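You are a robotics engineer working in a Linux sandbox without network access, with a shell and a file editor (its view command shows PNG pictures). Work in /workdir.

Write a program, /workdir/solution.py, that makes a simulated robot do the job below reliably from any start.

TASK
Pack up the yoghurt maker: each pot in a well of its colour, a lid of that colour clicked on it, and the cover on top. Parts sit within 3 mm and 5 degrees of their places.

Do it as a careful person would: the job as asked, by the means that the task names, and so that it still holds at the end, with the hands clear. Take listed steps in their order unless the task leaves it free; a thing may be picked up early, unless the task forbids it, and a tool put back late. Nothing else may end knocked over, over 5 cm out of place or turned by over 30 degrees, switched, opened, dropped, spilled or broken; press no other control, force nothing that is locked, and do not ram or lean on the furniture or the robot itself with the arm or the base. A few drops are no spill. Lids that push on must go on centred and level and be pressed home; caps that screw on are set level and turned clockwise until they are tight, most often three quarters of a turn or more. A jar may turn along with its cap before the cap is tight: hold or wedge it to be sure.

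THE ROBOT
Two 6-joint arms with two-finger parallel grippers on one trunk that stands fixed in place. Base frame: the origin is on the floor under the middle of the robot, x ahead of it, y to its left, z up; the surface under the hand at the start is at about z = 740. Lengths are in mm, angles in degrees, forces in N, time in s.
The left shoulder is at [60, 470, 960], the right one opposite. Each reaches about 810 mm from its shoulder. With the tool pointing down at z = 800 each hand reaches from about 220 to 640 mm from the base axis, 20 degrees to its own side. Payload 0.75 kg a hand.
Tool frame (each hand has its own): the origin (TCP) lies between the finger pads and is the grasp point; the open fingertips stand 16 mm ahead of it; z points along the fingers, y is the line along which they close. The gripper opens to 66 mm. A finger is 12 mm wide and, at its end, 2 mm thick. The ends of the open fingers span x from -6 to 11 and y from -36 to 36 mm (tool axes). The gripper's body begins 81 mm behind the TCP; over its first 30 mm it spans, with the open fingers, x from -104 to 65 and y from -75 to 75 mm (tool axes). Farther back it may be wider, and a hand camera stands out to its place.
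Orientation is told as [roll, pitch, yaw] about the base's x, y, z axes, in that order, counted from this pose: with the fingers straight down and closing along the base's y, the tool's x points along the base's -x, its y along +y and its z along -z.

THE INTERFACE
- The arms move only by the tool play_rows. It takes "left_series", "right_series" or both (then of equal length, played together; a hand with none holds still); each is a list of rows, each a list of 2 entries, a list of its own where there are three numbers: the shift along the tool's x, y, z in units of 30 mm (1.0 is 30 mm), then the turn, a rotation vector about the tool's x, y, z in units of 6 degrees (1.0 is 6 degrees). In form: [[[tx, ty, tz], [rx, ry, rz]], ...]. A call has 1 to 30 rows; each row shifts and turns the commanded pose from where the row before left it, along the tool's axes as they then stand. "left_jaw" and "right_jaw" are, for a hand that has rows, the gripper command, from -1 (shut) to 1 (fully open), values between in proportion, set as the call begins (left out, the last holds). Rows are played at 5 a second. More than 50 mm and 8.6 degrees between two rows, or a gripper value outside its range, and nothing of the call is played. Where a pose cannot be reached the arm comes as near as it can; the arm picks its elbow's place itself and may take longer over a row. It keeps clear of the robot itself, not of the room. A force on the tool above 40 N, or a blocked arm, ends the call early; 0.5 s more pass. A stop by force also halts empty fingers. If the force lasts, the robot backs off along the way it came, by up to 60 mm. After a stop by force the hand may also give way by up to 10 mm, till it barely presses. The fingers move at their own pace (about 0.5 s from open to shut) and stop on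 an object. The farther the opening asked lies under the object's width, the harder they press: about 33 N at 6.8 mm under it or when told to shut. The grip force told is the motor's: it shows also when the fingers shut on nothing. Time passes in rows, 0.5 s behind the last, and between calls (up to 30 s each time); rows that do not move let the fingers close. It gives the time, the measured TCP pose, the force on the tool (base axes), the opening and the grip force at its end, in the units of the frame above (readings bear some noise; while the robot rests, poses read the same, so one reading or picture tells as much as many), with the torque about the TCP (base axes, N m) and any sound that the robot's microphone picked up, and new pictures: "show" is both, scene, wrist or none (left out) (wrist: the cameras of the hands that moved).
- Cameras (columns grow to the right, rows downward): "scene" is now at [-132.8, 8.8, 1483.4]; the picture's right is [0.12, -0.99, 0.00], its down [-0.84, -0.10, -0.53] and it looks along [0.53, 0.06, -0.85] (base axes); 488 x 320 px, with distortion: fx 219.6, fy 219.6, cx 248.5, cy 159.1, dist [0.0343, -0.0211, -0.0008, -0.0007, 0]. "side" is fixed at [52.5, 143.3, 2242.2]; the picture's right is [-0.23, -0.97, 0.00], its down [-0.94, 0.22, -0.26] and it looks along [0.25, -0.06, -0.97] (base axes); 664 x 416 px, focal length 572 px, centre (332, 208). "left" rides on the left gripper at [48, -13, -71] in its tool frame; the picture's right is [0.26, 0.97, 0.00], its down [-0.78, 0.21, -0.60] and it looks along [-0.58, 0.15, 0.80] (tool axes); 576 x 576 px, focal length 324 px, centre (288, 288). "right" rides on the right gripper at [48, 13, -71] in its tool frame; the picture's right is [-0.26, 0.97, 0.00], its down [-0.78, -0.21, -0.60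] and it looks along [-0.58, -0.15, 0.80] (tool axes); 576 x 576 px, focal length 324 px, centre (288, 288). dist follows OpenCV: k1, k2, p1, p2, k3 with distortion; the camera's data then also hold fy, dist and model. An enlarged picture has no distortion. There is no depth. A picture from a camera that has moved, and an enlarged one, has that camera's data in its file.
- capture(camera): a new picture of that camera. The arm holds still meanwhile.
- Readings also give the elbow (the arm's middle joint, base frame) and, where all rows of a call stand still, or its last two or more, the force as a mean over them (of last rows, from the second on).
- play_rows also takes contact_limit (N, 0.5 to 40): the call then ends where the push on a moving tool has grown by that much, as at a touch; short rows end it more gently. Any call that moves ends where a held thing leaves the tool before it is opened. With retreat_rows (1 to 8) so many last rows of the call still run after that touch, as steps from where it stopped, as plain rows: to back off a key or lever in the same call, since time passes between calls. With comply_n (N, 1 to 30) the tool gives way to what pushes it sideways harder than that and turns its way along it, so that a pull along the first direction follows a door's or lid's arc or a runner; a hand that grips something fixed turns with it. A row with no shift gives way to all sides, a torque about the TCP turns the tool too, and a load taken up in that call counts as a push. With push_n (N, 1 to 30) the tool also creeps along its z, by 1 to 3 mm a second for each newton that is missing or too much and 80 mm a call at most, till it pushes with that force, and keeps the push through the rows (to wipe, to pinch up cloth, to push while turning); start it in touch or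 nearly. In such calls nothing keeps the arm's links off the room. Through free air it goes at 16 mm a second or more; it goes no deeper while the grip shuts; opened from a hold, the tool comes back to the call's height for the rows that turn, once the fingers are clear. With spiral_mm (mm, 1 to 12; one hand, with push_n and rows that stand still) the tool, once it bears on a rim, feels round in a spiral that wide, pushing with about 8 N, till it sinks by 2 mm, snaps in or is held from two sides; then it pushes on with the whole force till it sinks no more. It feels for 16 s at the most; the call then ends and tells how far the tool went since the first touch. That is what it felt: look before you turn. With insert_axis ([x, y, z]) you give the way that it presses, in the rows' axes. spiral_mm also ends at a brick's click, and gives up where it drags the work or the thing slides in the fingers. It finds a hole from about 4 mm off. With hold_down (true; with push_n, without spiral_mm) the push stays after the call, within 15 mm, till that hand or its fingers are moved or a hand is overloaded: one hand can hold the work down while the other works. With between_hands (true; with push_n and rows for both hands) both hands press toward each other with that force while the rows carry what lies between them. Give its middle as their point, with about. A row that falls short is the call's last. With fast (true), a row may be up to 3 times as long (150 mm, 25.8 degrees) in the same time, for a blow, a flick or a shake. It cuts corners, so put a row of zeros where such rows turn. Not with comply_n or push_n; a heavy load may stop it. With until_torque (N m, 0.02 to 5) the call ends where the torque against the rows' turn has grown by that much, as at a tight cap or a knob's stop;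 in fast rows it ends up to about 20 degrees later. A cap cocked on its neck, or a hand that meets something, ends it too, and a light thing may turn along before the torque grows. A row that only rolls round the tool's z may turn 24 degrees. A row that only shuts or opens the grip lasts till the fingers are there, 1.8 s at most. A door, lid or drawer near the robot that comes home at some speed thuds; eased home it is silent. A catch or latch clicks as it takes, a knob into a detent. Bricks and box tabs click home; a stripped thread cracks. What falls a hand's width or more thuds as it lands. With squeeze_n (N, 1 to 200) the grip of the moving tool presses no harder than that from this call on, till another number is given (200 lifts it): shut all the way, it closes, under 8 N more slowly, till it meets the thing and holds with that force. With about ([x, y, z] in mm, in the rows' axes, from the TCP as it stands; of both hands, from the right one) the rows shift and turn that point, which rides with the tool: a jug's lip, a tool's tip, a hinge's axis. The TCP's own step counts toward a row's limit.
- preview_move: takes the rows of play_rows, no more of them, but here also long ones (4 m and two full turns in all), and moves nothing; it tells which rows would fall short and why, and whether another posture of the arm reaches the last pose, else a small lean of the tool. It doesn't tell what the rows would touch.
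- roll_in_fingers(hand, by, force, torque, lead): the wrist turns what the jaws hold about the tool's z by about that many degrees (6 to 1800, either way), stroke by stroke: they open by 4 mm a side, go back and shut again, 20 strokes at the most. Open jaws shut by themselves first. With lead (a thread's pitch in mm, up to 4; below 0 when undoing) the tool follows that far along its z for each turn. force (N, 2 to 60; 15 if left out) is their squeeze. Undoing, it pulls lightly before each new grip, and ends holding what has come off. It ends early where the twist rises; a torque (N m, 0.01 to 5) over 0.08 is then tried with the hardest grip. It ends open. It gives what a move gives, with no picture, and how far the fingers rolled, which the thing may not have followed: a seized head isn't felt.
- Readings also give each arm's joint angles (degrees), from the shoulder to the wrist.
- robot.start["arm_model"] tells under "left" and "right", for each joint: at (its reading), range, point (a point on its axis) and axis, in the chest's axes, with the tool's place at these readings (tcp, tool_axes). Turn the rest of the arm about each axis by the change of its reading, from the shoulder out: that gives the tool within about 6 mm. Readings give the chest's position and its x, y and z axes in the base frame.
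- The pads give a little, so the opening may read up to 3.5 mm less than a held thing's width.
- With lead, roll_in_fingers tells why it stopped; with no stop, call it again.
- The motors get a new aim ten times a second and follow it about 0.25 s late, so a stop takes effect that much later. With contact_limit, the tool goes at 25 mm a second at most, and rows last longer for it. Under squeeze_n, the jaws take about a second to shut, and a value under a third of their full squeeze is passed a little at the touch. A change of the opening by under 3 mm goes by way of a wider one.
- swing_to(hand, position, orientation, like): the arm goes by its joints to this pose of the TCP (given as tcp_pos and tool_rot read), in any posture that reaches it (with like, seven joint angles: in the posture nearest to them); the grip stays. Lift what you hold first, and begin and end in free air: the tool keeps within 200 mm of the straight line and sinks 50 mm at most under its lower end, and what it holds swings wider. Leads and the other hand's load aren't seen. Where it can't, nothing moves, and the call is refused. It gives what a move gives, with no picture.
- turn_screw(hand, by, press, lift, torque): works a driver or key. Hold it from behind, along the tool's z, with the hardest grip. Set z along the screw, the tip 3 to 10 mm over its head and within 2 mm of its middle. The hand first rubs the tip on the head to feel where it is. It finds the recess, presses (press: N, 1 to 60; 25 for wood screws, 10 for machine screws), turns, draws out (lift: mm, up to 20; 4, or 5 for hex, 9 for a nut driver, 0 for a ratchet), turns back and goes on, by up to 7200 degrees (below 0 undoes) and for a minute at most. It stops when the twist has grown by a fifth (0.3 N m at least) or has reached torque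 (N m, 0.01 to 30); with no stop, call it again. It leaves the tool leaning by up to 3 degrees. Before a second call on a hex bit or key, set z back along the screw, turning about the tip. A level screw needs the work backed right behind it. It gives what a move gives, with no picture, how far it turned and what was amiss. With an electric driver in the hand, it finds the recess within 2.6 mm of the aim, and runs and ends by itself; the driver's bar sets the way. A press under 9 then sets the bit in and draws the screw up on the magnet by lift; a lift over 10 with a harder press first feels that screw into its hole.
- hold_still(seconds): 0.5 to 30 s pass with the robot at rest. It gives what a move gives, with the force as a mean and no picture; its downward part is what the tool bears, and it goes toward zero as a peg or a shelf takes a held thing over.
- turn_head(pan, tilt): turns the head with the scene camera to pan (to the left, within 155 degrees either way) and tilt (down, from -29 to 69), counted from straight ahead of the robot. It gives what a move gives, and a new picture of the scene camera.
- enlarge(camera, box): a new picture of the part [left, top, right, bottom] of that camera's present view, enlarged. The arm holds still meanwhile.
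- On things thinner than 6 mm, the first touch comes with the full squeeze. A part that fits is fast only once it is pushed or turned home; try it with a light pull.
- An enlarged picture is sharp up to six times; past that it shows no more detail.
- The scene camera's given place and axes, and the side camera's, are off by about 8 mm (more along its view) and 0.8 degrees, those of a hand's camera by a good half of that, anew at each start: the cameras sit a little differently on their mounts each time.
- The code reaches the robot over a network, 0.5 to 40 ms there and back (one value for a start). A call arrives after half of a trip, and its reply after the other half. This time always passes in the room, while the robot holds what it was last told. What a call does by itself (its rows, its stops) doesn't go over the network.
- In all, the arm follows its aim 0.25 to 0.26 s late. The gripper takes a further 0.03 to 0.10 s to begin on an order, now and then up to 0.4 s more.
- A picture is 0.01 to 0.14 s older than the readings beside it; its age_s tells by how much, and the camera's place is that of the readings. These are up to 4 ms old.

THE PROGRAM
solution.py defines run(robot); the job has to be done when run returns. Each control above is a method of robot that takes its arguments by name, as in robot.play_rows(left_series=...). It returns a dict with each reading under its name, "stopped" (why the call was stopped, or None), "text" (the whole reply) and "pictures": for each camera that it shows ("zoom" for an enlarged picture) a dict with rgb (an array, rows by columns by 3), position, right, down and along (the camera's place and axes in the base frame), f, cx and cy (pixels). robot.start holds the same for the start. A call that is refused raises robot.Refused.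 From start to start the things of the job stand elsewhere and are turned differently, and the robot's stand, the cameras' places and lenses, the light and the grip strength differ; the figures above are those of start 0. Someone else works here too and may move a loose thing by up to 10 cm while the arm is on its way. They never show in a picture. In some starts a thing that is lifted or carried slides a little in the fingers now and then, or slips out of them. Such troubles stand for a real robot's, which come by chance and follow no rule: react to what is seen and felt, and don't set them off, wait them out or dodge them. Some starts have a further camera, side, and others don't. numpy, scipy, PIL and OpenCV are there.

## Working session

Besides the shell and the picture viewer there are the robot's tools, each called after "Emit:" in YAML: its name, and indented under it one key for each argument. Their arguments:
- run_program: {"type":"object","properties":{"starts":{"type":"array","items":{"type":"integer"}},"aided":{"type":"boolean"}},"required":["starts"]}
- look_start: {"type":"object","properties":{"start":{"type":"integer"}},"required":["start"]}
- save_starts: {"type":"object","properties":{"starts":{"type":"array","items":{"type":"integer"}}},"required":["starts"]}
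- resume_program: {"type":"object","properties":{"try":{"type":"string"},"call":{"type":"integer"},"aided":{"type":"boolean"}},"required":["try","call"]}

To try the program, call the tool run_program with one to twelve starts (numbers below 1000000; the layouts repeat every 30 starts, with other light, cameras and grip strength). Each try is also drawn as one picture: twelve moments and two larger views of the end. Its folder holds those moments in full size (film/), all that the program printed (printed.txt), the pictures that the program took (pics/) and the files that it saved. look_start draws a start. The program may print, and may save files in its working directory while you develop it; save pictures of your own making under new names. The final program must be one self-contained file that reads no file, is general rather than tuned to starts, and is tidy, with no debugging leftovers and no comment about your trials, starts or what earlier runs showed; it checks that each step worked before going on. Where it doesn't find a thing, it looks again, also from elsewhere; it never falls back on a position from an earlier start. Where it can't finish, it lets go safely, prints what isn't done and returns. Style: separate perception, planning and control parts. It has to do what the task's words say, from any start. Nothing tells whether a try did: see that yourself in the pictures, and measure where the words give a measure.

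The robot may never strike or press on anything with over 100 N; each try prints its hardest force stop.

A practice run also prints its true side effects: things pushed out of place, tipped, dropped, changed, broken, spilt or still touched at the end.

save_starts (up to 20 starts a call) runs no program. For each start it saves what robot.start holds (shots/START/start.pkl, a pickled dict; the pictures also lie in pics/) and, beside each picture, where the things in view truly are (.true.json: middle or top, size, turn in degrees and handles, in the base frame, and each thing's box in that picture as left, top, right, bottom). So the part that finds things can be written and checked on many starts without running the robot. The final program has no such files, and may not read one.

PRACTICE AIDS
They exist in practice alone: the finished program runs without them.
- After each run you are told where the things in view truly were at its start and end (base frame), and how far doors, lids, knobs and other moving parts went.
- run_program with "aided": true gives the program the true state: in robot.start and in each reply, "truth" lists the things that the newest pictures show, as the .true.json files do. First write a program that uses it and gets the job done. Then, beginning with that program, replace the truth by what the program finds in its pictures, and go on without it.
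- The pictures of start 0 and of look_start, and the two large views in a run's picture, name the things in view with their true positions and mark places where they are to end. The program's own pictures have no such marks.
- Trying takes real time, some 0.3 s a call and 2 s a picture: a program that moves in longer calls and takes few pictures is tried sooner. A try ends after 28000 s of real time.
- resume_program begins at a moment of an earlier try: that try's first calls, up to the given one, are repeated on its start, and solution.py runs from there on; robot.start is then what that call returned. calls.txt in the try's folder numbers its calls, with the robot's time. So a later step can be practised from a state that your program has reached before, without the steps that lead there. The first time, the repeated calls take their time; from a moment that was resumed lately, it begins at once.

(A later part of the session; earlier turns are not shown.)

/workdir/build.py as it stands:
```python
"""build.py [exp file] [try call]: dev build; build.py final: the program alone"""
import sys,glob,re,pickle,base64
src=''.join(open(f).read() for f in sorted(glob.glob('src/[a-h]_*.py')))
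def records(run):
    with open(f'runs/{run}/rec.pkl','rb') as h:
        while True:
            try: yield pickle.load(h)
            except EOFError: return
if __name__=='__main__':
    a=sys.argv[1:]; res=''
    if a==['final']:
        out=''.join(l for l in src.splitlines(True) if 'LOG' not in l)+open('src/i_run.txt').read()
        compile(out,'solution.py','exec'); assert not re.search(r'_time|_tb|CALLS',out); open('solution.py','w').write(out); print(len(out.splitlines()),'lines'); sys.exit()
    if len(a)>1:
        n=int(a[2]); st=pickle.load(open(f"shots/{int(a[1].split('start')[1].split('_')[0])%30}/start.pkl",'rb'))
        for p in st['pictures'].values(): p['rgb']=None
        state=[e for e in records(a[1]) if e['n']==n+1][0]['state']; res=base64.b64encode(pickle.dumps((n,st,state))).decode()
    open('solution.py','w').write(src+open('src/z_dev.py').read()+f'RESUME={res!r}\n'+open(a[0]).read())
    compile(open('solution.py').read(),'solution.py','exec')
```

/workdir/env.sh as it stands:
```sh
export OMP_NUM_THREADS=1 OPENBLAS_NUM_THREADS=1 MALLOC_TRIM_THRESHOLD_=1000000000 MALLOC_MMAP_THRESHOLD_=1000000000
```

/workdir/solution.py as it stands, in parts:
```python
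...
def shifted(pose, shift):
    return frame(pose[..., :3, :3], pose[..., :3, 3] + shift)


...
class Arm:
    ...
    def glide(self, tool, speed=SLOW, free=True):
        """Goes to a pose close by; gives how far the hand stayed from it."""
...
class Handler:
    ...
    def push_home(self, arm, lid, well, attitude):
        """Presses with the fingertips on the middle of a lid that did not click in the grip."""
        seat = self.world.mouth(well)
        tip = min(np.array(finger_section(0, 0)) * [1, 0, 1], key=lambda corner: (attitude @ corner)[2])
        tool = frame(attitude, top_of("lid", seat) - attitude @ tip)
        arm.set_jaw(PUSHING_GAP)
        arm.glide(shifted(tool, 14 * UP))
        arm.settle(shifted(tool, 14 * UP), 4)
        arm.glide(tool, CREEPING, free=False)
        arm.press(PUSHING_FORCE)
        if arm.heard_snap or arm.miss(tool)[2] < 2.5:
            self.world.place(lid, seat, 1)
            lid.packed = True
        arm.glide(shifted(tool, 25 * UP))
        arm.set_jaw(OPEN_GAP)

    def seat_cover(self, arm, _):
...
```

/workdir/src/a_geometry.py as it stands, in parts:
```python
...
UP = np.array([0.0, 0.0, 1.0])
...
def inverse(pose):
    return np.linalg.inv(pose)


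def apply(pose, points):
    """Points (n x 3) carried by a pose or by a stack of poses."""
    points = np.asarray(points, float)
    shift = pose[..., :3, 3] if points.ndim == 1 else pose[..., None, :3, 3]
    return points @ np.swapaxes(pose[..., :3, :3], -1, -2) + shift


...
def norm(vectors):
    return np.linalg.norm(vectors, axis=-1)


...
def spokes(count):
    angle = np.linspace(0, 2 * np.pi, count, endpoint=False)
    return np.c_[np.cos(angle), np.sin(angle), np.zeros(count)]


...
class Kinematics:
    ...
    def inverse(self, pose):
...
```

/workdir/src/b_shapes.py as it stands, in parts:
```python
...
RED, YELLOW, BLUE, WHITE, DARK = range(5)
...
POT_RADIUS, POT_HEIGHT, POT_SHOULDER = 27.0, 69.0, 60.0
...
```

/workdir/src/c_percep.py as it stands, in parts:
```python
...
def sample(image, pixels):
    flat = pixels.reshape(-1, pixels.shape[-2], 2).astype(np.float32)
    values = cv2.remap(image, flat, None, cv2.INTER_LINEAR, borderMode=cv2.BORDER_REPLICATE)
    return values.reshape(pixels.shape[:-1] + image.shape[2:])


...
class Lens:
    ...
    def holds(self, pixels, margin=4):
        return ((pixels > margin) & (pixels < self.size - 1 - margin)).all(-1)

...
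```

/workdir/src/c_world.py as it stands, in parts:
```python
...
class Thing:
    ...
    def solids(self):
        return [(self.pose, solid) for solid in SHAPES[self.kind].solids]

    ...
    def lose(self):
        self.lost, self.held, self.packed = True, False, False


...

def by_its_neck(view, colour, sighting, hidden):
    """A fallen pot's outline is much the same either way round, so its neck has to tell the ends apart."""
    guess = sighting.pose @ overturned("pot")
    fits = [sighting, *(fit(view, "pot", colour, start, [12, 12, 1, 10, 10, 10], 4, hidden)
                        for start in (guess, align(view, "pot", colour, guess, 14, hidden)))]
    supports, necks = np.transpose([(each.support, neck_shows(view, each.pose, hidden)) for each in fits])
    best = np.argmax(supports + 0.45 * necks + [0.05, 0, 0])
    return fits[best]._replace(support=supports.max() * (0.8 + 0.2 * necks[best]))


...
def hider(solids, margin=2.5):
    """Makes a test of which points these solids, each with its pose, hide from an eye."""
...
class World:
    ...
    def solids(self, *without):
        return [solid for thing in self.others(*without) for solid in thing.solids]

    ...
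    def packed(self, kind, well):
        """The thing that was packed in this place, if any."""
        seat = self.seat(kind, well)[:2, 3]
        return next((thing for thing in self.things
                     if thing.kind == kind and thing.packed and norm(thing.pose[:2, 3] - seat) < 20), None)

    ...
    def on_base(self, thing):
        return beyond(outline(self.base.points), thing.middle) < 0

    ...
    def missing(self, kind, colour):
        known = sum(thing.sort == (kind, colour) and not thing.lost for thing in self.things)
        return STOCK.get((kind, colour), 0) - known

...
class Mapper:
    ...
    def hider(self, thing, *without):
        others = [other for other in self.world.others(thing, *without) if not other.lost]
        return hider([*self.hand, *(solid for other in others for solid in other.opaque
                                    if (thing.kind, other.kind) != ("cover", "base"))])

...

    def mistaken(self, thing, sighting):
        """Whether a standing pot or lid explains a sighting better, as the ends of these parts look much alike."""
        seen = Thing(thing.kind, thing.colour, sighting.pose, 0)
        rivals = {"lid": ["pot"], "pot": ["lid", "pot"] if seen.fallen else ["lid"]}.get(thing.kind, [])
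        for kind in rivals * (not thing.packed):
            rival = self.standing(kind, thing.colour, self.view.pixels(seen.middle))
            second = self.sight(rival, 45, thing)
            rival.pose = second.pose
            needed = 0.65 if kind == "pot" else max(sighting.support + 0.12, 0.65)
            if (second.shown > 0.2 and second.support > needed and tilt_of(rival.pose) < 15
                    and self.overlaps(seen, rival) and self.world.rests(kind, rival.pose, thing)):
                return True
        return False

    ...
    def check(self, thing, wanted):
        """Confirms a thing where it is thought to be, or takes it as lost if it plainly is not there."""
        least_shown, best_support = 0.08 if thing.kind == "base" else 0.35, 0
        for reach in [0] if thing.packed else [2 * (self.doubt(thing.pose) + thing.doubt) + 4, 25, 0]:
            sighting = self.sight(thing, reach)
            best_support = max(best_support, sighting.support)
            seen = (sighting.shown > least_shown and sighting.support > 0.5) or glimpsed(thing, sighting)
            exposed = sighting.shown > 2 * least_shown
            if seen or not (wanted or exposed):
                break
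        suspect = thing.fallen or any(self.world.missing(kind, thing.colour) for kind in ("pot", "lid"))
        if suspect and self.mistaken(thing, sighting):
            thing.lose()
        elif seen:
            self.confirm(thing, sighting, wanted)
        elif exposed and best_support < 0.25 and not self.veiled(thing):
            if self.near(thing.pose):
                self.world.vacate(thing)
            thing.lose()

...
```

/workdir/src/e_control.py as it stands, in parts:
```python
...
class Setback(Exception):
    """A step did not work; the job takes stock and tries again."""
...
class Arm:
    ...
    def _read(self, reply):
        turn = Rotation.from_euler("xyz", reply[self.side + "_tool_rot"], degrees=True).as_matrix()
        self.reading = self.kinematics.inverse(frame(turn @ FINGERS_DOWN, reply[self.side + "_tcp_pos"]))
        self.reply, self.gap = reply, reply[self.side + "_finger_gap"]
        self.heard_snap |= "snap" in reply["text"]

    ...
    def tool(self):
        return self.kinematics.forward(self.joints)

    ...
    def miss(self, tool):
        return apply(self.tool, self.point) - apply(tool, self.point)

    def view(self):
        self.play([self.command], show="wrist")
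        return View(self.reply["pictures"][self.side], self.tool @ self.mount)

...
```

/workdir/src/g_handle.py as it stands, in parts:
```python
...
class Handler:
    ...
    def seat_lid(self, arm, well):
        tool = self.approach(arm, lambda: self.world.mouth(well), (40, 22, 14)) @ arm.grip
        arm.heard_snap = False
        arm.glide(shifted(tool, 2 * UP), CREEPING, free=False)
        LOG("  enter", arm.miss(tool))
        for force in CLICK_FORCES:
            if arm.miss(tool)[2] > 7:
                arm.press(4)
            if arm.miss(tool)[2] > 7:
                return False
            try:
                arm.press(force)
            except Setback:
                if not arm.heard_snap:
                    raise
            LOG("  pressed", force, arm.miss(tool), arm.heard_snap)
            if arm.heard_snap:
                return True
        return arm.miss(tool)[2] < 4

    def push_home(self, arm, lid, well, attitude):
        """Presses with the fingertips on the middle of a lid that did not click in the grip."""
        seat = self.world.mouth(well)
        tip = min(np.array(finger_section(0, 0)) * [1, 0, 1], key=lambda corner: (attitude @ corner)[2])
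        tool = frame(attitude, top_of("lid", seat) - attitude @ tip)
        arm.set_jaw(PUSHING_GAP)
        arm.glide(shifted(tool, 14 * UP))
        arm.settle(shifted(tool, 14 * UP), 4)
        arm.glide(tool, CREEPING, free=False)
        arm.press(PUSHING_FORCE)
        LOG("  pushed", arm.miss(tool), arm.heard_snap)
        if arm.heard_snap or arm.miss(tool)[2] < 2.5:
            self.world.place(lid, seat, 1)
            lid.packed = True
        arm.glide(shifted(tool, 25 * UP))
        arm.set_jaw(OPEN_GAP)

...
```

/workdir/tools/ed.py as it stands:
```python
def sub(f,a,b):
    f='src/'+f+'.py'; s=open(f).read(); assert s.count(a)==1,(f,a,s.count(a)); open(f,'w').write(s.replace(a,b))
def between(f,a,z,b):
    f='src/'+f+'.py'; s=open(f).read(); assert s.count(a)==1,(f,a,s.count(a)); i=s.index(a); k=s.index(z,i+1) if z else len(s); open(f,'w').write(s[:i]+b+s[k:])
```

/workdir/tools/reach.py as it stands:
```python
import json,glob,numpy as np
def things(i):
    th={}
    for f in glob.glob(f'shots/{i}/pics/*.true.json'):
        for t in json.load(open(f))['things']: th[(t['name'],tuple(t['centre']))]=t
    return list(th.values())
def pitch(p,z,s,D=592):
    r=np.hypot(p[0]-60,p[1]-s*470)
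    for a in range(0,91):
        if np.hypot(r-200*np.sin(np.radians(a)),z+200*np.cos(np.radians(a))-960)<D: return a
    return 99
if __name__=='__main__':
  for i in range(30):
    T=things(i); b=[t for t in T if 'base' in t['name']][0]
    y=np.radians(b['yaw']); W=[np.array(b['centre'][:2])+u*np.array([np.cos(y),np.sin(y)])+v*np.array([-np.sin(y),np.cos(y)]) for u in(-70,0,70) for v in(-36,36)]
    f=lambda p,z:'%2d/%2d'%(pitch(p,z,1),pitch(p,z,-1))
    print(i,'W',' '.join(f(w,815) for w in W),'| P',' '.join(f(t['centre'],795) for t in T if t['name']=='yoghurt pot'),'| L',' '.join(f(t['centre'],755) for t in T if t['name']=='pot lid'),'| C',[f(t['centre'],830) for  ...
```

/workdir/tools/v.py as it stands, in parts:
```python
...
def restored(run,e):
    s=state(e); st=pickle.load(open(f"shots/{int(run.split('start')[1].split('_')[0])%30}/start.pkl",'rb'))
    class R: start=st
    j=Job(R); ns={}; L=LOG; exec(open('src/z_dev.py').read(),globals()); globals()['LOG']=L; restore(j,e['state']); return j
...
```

View /workdir/views/a.png

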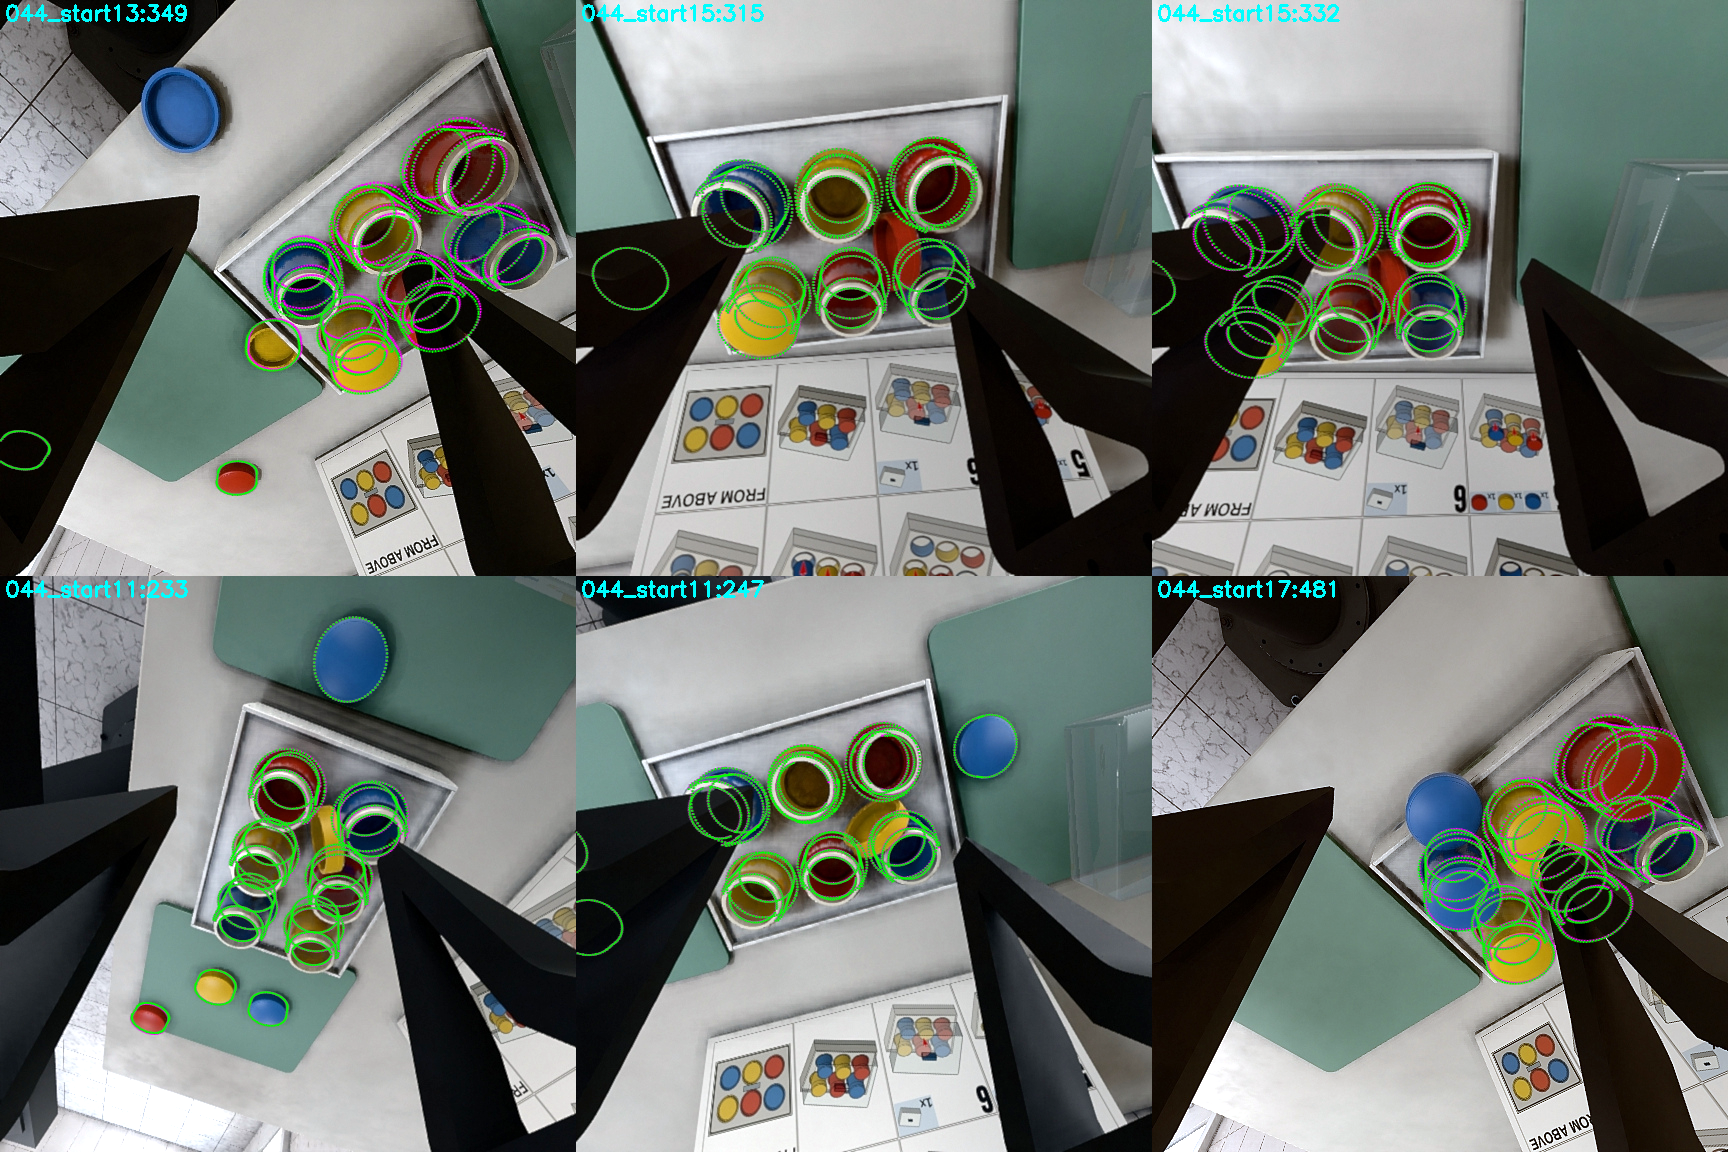

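```bash
cd /workdir && . ./env.sh && cat tools/load.py | head -60; cat > tools/slips.py <<'E'
exec(open('tools/v.py').read().split("if __name__")[0])
import glob,re
for run in sorted(glob.glob('runs/0[234]*')):
    if run[5:8] not in ('025','031','032','033','034','035','040'): continue
    try: L=open(run+'/log.txt').read().splitlines()
    except Exception: continue
    ns=[int(l.split()[0]) for l in L if 'SETBACK' in l and ('stopped' in l and 'force' not in l or 'hand took' in l)]
    if not ns: continue
    R={e['n']:e for e in records(run)}
    for n in ns:
        j=restored(run,R[n]); arm=next((a for a in j.arms if a.load),None)
        if not arm: continue
        arm._read(R[n]); p=arm.tool@inverse(arm.grip); loc=apply(inverse(j.world.base.pose),p[:3,3])
        g=max(int(l.split()[0]) for l in L if '  gap' in l and int(l.split()[0])<=n)
        print(run[5:],n,arm.load.kind,'gap',arm.gap,'h %.0f'%(p[2,3]-740),'out of base %.0f'%max(abs(loc[0])-122,abs(loc[1])-93),'dt %.1f'%(R[n]['time_s']-R[g]['time_s']),'calls',n-g)
E
time python tools/slips.py
```

```text
import pickle,glob,sys,time,json
for f in sorted(glob.glob('src/[a-h]_*.py')): exec(compile(open(f).read(),f,'exec'))
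np.set_printoptions(precision=2,suppress=True,linewidth=200)
sys.path[:0]=['tools','.']
from reach import things as truth
def show(view): return np.ascontiguousarray(np.clip(view.image[...,::-1]*200,0,255).astype(np.uint8))
def draw(im,view,kind,colour,pose,c=(0,255,0),k=1):
    M=inverse(view.pose)@pose; m=SHAPES[kind].marks(inverse(M)[:3,3],colour)
    for p in view.project(apply(M,m.point)): cv2.circle(im,tuple(np.clip(np.round(((p+.5)*k-.5)*8),-9e4,9e4).astype(int)),4,c,-1,cv2.LINE_AA,3)
from build import records
def pic_of(e):
    c,p=list(e['pictures'].items())[0]; return {**p,'rgb':cv2.imdecode(p['rgb'],1)[...,::-1].copy()}
def last_run(g=''): return g if glob.glob('runs/'+g) and g else sorted(glob.glob(f'runs/*{g}*'))[-1][5:]
def state(e): return pickle.loads(e['state'])
def LOG(*a):
    if __import__('os').environ.get('V'): print(*[np.round(x,2) if isinstance(x,(float,tuple)) else x for x in a])Traceback (most recent call last):
  File "/workdir/tools/slips.py", line 9, in <module>
    R={e['n']:e for e in records(run)}
                         ~~~~~~~^^^^^
  File "/workdir/build.py", line 5, in records
    with open(f'runs/{run}/rec.pkl','rb') as h:
         ~~~~^^^^^^^^^^^^^^^^^^^^^^^^^^^^
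FileNotFoundError: [Errno 2] No such file or directory: 'runs/runs/025_start12/rec.pkl'

real	0m0.339s
user	0m0.291s
sys	0m0.040s
```

```bash
cd /workdir && . ./env.sh && sed -i "s/records(run)}/records(run[5:])}/; s/    R={e/    if not glob.glob(run+'\/rec.pkl'): continue\n    R={e/" tools/slips.py && time python tools/slips.py
```

```text
025_start12 164 pot gap 0.0 h 75 out of base 12 dt 2.5 calls 1
025_start19 94 pot gap 0.0 h 70 out of base -15 dt 3.0 calls 1
031_start27 212 pot gap 0.0 h 109 out of base 3 dt 3.2 calls 1
032_start127 45 pot gap 0.0 h 68 out of base -44 dt 4.0 calls 1
034_start147 392 cover gap 0.0 h 101 out of base 126 dt 2.5 calls 1
034_start152 49 pot gap 0.0 h 31 out of base 315 dt 3.0 calls 1
040_start173 48 pot gap 0.0 h 90 out of base 195 dt 3.0 calls 1
040_start175 154 pot gap 0.0 h 106 out of base 7 dt 2.7 calls 1
real	0m1.552s
user	0m0.930s
sys	0m0.136s
```

```bash
cd /workdir && cat runs/0{17,18,19,20,21,22,23,24,25,31,32,33,34,35,40,41}_*/printed.txt 2>/dev/null | grep Setback | sed 's/red \|blue \|yellow \|left \|right //g; s/[0-9]\+/N/g' | cut -c1-110 | sort | uniq -c | sort -rn | head -20; grep -l "left the\|leaves" runs/*/printed.txt | tr '\n' ' '; ls runs | cut -c1-3 | uniq -c | tr '\n' ' '
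```

```text
     30 Setback: the arm was stopped: stopped in row N (hand): the force on the tool passed its limit at N N (the read
     23 Setback: the pot does not go into its place.
     21 Setback: the pot is not where it was.
     19 Setback: the hand is held up.
     18 Setback: no pot is in sight and in reach.
     16 Setback: the arm was stopped: stopped in row N (hand): the held thing the tool; the commanded pose is now the 
      9 Setback: the arm was stopped: stopped in row N (hand): the arm was blocked (hand on something outside); the co
      9 Setback: the arm fell short of a pose.
      6 Setback: the lid is not where it was.
      6 Setback: the cover does not sit in its place.
      6 Setback: the arm refused a move: row N steps farther than a row can; nothing moved.
      5 Setback: the hand has come down on something.
      4 Setback: the lid is not where the hand took it.
      3 Setback: the pot does not sit in its place.
      3 Setback: the lid does not sit in its place.
      2 Setback: there is no way to set the lid down there.
      2 Setback: the pot is not where the hand took it.
      1 Setback: the wrist would have to swing round.
      1 Setback: the base is not where it was.
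      1 Setback: the arm was stopped: stopped in row N (hand): the arm was blocked; the commanded pose is now the meas
runs/017_start1/printed.txt runs/018_start5/printed.txt runs/021_start1/printed.txt runs/025_start12/printed.txt runs/025_start19/printed.txt runs/031_start27/printed.txt runs/032_start127/printed.txt runs/034_start147/printed.txt runs/034_start152/printed.txt runs/040_start173/printed.txt runs/040_start175/printed.txt runs/041_start183/printed.txt runs/041_start184/printed.txt runs/041_start187/printed.txt runs/042_start4/printed.txt runs/043_start6/printed.txt       1 003       2 004       1 005       1 006       2 007       1 008       1 009       1 010       2 011       1 012       1 013       1 014       1 015       1 016       1 017       6 018       1 019       1 020       4 021       6 022       1 023       1 024      12 025       1 026       1 027       1 028       1 029       1 030      12 031      12 032      12 033      12 034      12 035       1 036       1 037       1 038       1 039      12 040      12 041       4 042       8 043       6 044 
```

```bash
cd /workdir && . ./env.sh && cat tools/ed.py tools/f9.py tools/reg0.py && python - <<'E'
exec(open('tools/ed.py').read())
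sub('c_world','''def by_its_neck(view''','''def mouth_shows(view, pot, within):
    """Whether the pale ring round a pot's mouth shows inside the outline of these solids."""
    rings = apply(pot, spokes(36) * np.array([13, 20, 22.3, 24.5])[:, None, None] + POT_HEIGHT * UP)
    pixels = view.pixels(rings)
    inside = view.holds(pixels).all(0) & hider(within, -1)(2 * rings[2] - view.eye, view.eye)
    paleness = sample(view.maps[WHITE], pixels)[:, inside]
    return inside.sum() > 12 and np.percentile(paleness[1:].max(0) - paleness[0], 60) > 0.25


def by_its_neck(view''')
sub('c_world','''    def mistaken(self, thing, sighting):
        """Whether a standing pot or lid explains a sighting better, as the ends of these parts look much alike."""
        seen = Thing(thing.kind, thing.colour, sighting.pose, 0)
''','''    def packed_look_alike(self, lid):
        """Whether what looks like a loose lid is a pot in the base, open or with a lid of its own."""
        for other in self.world.things:
            if other.packed and other.colour == lid.colour and norm(other.middle - lid.middle) < 60:
                if other.kind == "pot" and mouth_shows(self.view, other.pose, lid.solids):
                    return True
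                if other.kind == "lid" and norm((other.middle - lid.middle)[:2]) < 20 > (lid.middle - other.middle)[2] + 10:
                    return True
        return False

    def mistaken(self, thing, sighting):
        """Whether a standing pot or lid explains a sighting better, as the ends of these parts look much alike."""
        seen = Thing(thing.kind, thing.colour, sighting.pose, 0)
        if thing.kind == "lid" and not thing.packed and self.packed_look_alike(seen):
            return True
''')
sub('c_world','''        suspect = thing.fallen or any(self.world.missing(kind, thing.colour) for kind in ("pot", "lid"))
''','''        suspect = (thing.fallen or (thing.kind == "lid" and self.world.on_base(thing))
                   or any(self.world.missing(kind, thing.colour) for kind in ("pot", "lid")))
''')
E
for a in 044_start16:235 044_start13:349 044_start15:315 044_start15:332 044_start11:247 044_start17:481 044_start17:349; do echo $a; python tools/f9.py $a | cut -c1-200 | tail -3; done
```

```text
def sub(f,a,b):
    f='src/'+f+'.py'; s=open(f).read(); assert s.count(a)==1,(f,a,s.count(a)); open(f,'w').write(s.replace(a,b))
def between(f,a,z,b):
    f='src/'+f+'.py'; s=open(f).read(); assert s.count(a)==1,(f,a,s.count(a)); i=s.index(a); k=s.index(z,i+1) if z else len(s); open(f,'w').write(s[:i]+b+s[k:])
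"""f9.py run:n ...: redo a look offline and tell what changed"""
exec(open('tools/v.py').read().split("if __name__")[0])
ims=[]; last=None
for a in sys.argv[1:]:
    run,n=a.split(':'); n=int(n)
    if run!=last: R={e['n']:e for e in records(run)}; last=run
    j,arm,v=scene(run,R,n,0); w=j.world; lost=[t for t in w.things if t.lost]; t0=time.time(); Mapper(w,v,.004,arm.solids).update(); im=show(v)
    print(a,'%.1fs'%(time.time()-t0),*[f'{t} LOST' if t.lost else f'{t} {t.middle.round()} {t.pose[:3,2]} tilt {tilt_of(t.pose):.0f}' for t in lost])
    for t in lost:
        if not t.lost: draw(im,v,t.kind,t.colour,t.pose)
    cv2.putText(im,a,(5,20),0,.7,(255,255,0),2); ims.append(im)
while len(ims)%3 and len(ims)>3: ims.append(ims[0]*0)
cv2.imwrite('views/a.png',np.vstack([np.hstack(ims[i:i+3]) for i in range(0,len(ims),3)]))
"""reg0.py [glob]: redoes the first overhead mapping of these runs with the present code"""
exec(open('tools/v.py').read().split("if __name__")[0])
import glob,os
for run in sorted(os.path.basename(p) for g in (sys.argv[1:] or ['025*','031*']) for p in glob.glob('runs/'+g)):
    R=[]
    for e in records(run):
        R.append(e); s=state(e) if 'state' in e else None
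        if s and s['things']: break
    pics=[pic_of(e) for e in R if e['call']=='enlarge' and e['kw']['camera']=='scene']
    j=restored(run,R[-1]); old=list(j.world.things); w=j.world; w.things=[]; w.table=World().table
    view=overhead(pics,told_pose(pics[0])@j.watcher.scene_mount); t0=time.process_time()
    Mapper(w,view,SCENE_DOUBT).update()
    d=[min([norm(t.pose[:3,3]-o.pose[:3,3]) for o in old if (o.kind,o.colour)==(t.kind,t.colour)] or [-1]) for t in w.things]
    print(run,len(old),len(w.things),'%.1f'%max(d),'%.0fs'%(time.process_time()-t0),flush=True)
044_start16:235
044_start16:235 0.2s blue lid [534. 106. 759.] [-0. -0.  1.] tilt 0
044_start13:349
044_start13:349 0.3s blue lid [280.  19. 750.] [-0.07 -0.11 -0.99] tilt 173
044_start15:315
044_start15:315 2.2s red lid LOST
044_start15:332
044_start15:332 2.0s red lid LOST
044_start11:247
044_start11:247 2.0s yellow lid LOST
044_start17:481
044_start17:481 0.1s blue lid [378.  32. 800.] [-0.  0.  1.] tilt 0
044_start17:349
044_start17:349 0.2s blue lid [378.  32. 800.] [-0. -0.  1.] tilt 0
```

```bash
cd /workdir && . ./env.sh && python - <<'E'
exec(open('tools/ed.py').read())
between('c_world','    def packed_look_alike(','    def mistaken(','''    def is_packed_pot(self, lid):
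        """Whether what looks like a loose lid is a pot in the base, open or with a lid of its own."""
        close = [(other, lid.middle - other.middle) for other in self.world.things
                 if other.packed and other.colour == lid.colour and norm(lid.middle - other.middle) < 60]
        return any(mouth_shows(self.view, other.pose, lid.solids) if other.kind == "pot"
                   else norm(offset[:2]) < 20 and offset[2] < 10 for other, offset in close)

''')
sub('c_world','self.packed_look_alike(seen)','self.is_packed_pot(seen)')
sub('g_handle','''            if arm.heard_snap:
                return True
        return arm.miss(tool)[2] < 4
''','''            if arm.heard_snap:
                return True
            if arm.miss(tool)[2] < -4:
                self.world.packed("pot", well).lose()
                raise Setback("the lid finds no pot under it")
        return arm.miss(tool)[2] < 4
''')
sub('g_handle','arm.heard_snap or arm.miss(tool)[2] < 2.5','arm.heard_snap or abs(arm.miss(tool)[2]) < 2.5')
E
grep -h "pressed.*False\|pushed" runs/0{25,31,32,33,34,35,40}_*/log.txt | cut -c1-80 | head -60; for a in 044_start16:235 044_start17:481; do python tools/f9.py $a | cut -c1-200 | tail -3; done
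```

```text
350   pressed 14 [ 1.96 -0.03  3.49] False
352   pressed 26 [-0.5   1.97 -5.88] False
327   pressed 14 [-0.52  1.04  1.46] False
402   pressed 14 [ 1.47 -1.13  3.21] False
508   pressed 14 [ 0.53  2.41 -0.37] False
510   pressed 22 [ -4.38   6.65 -11.65] False
520   pushed [ 2.7  -0.91  2.01] True
364   pressed 14 [ 0.85 -0.08  2.63] False
278   pressed 14 [ 1.7  -0.82  3.41] False
349   pressed 14 [ 1.14 -1.77  3.25] False
334   pressed 14 [ 1.7  -3.21  3.62] False
336   pressed 22 [-0.1  -1.43 -1.09] False
346   pushed [-0.22  0.05  1.54] True
319   pressed 14 [-1.38 -0.54  5.04] False
375   pressed 14 [-0.38 -1.1   3.89] False
290   pressed 14 [ 2.79 -2.04  2.16] False
292   pressed 22 [ 2.45 -2.04  1.85] False
303   pushed [ 1.61 -0.03  6.31] False
323   pressed 14 [ 1.51 -1.21  2.94] False
274   pressed 14 [-0.86  0.74  3.72] False
259   pressed 14 [ 2.   -3.12  2.81] False
261   pressed 22 [ 1.68 -3.    2.71] False
272   pushed [ 1.26 -1.4   5.71] False
044_start16:235 0.2s blue lid [534. 106. 759.] [-0. -0.  1.] tilt 0
044_start17:481 0.1s blue lid [378.  32. 800.] [-0.  0.  1.] tilt 0
```

```bash
cd /workdir && . ./env.sh && python - <<'E'
exec(open('tools/ed.py').read())
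sub('g_handle','''            if arm.miss(tool)[2] < -4:
                self.world.packed("pot", well).lose()
                raise Setback("the lid finds no pot under it")
''','')
sub('g_handle','''            lid.packed = True
        arm.glide(shifted(tool, 25 * UP))''','''            lid.packed = True
        elif arm.miss(tool)[2] < -7:
            self.world.packed("pot", well).lose()
        arm.glide(shifted(tool, 25 * UP))''')
sub('g_handle','''"""Presses with the fingertips on the middle of a lid that did not click in the grip."""''','''"""Presses with the fingertips on a lid that did not click in the grip; if they sink in, its pot is gone."""''')
E
python build.py final && python -c "import solution" && awk 'length>120' solution.py | wc -l; grep -c LOG solution.py
```

```text
2293 lines
0
0
```

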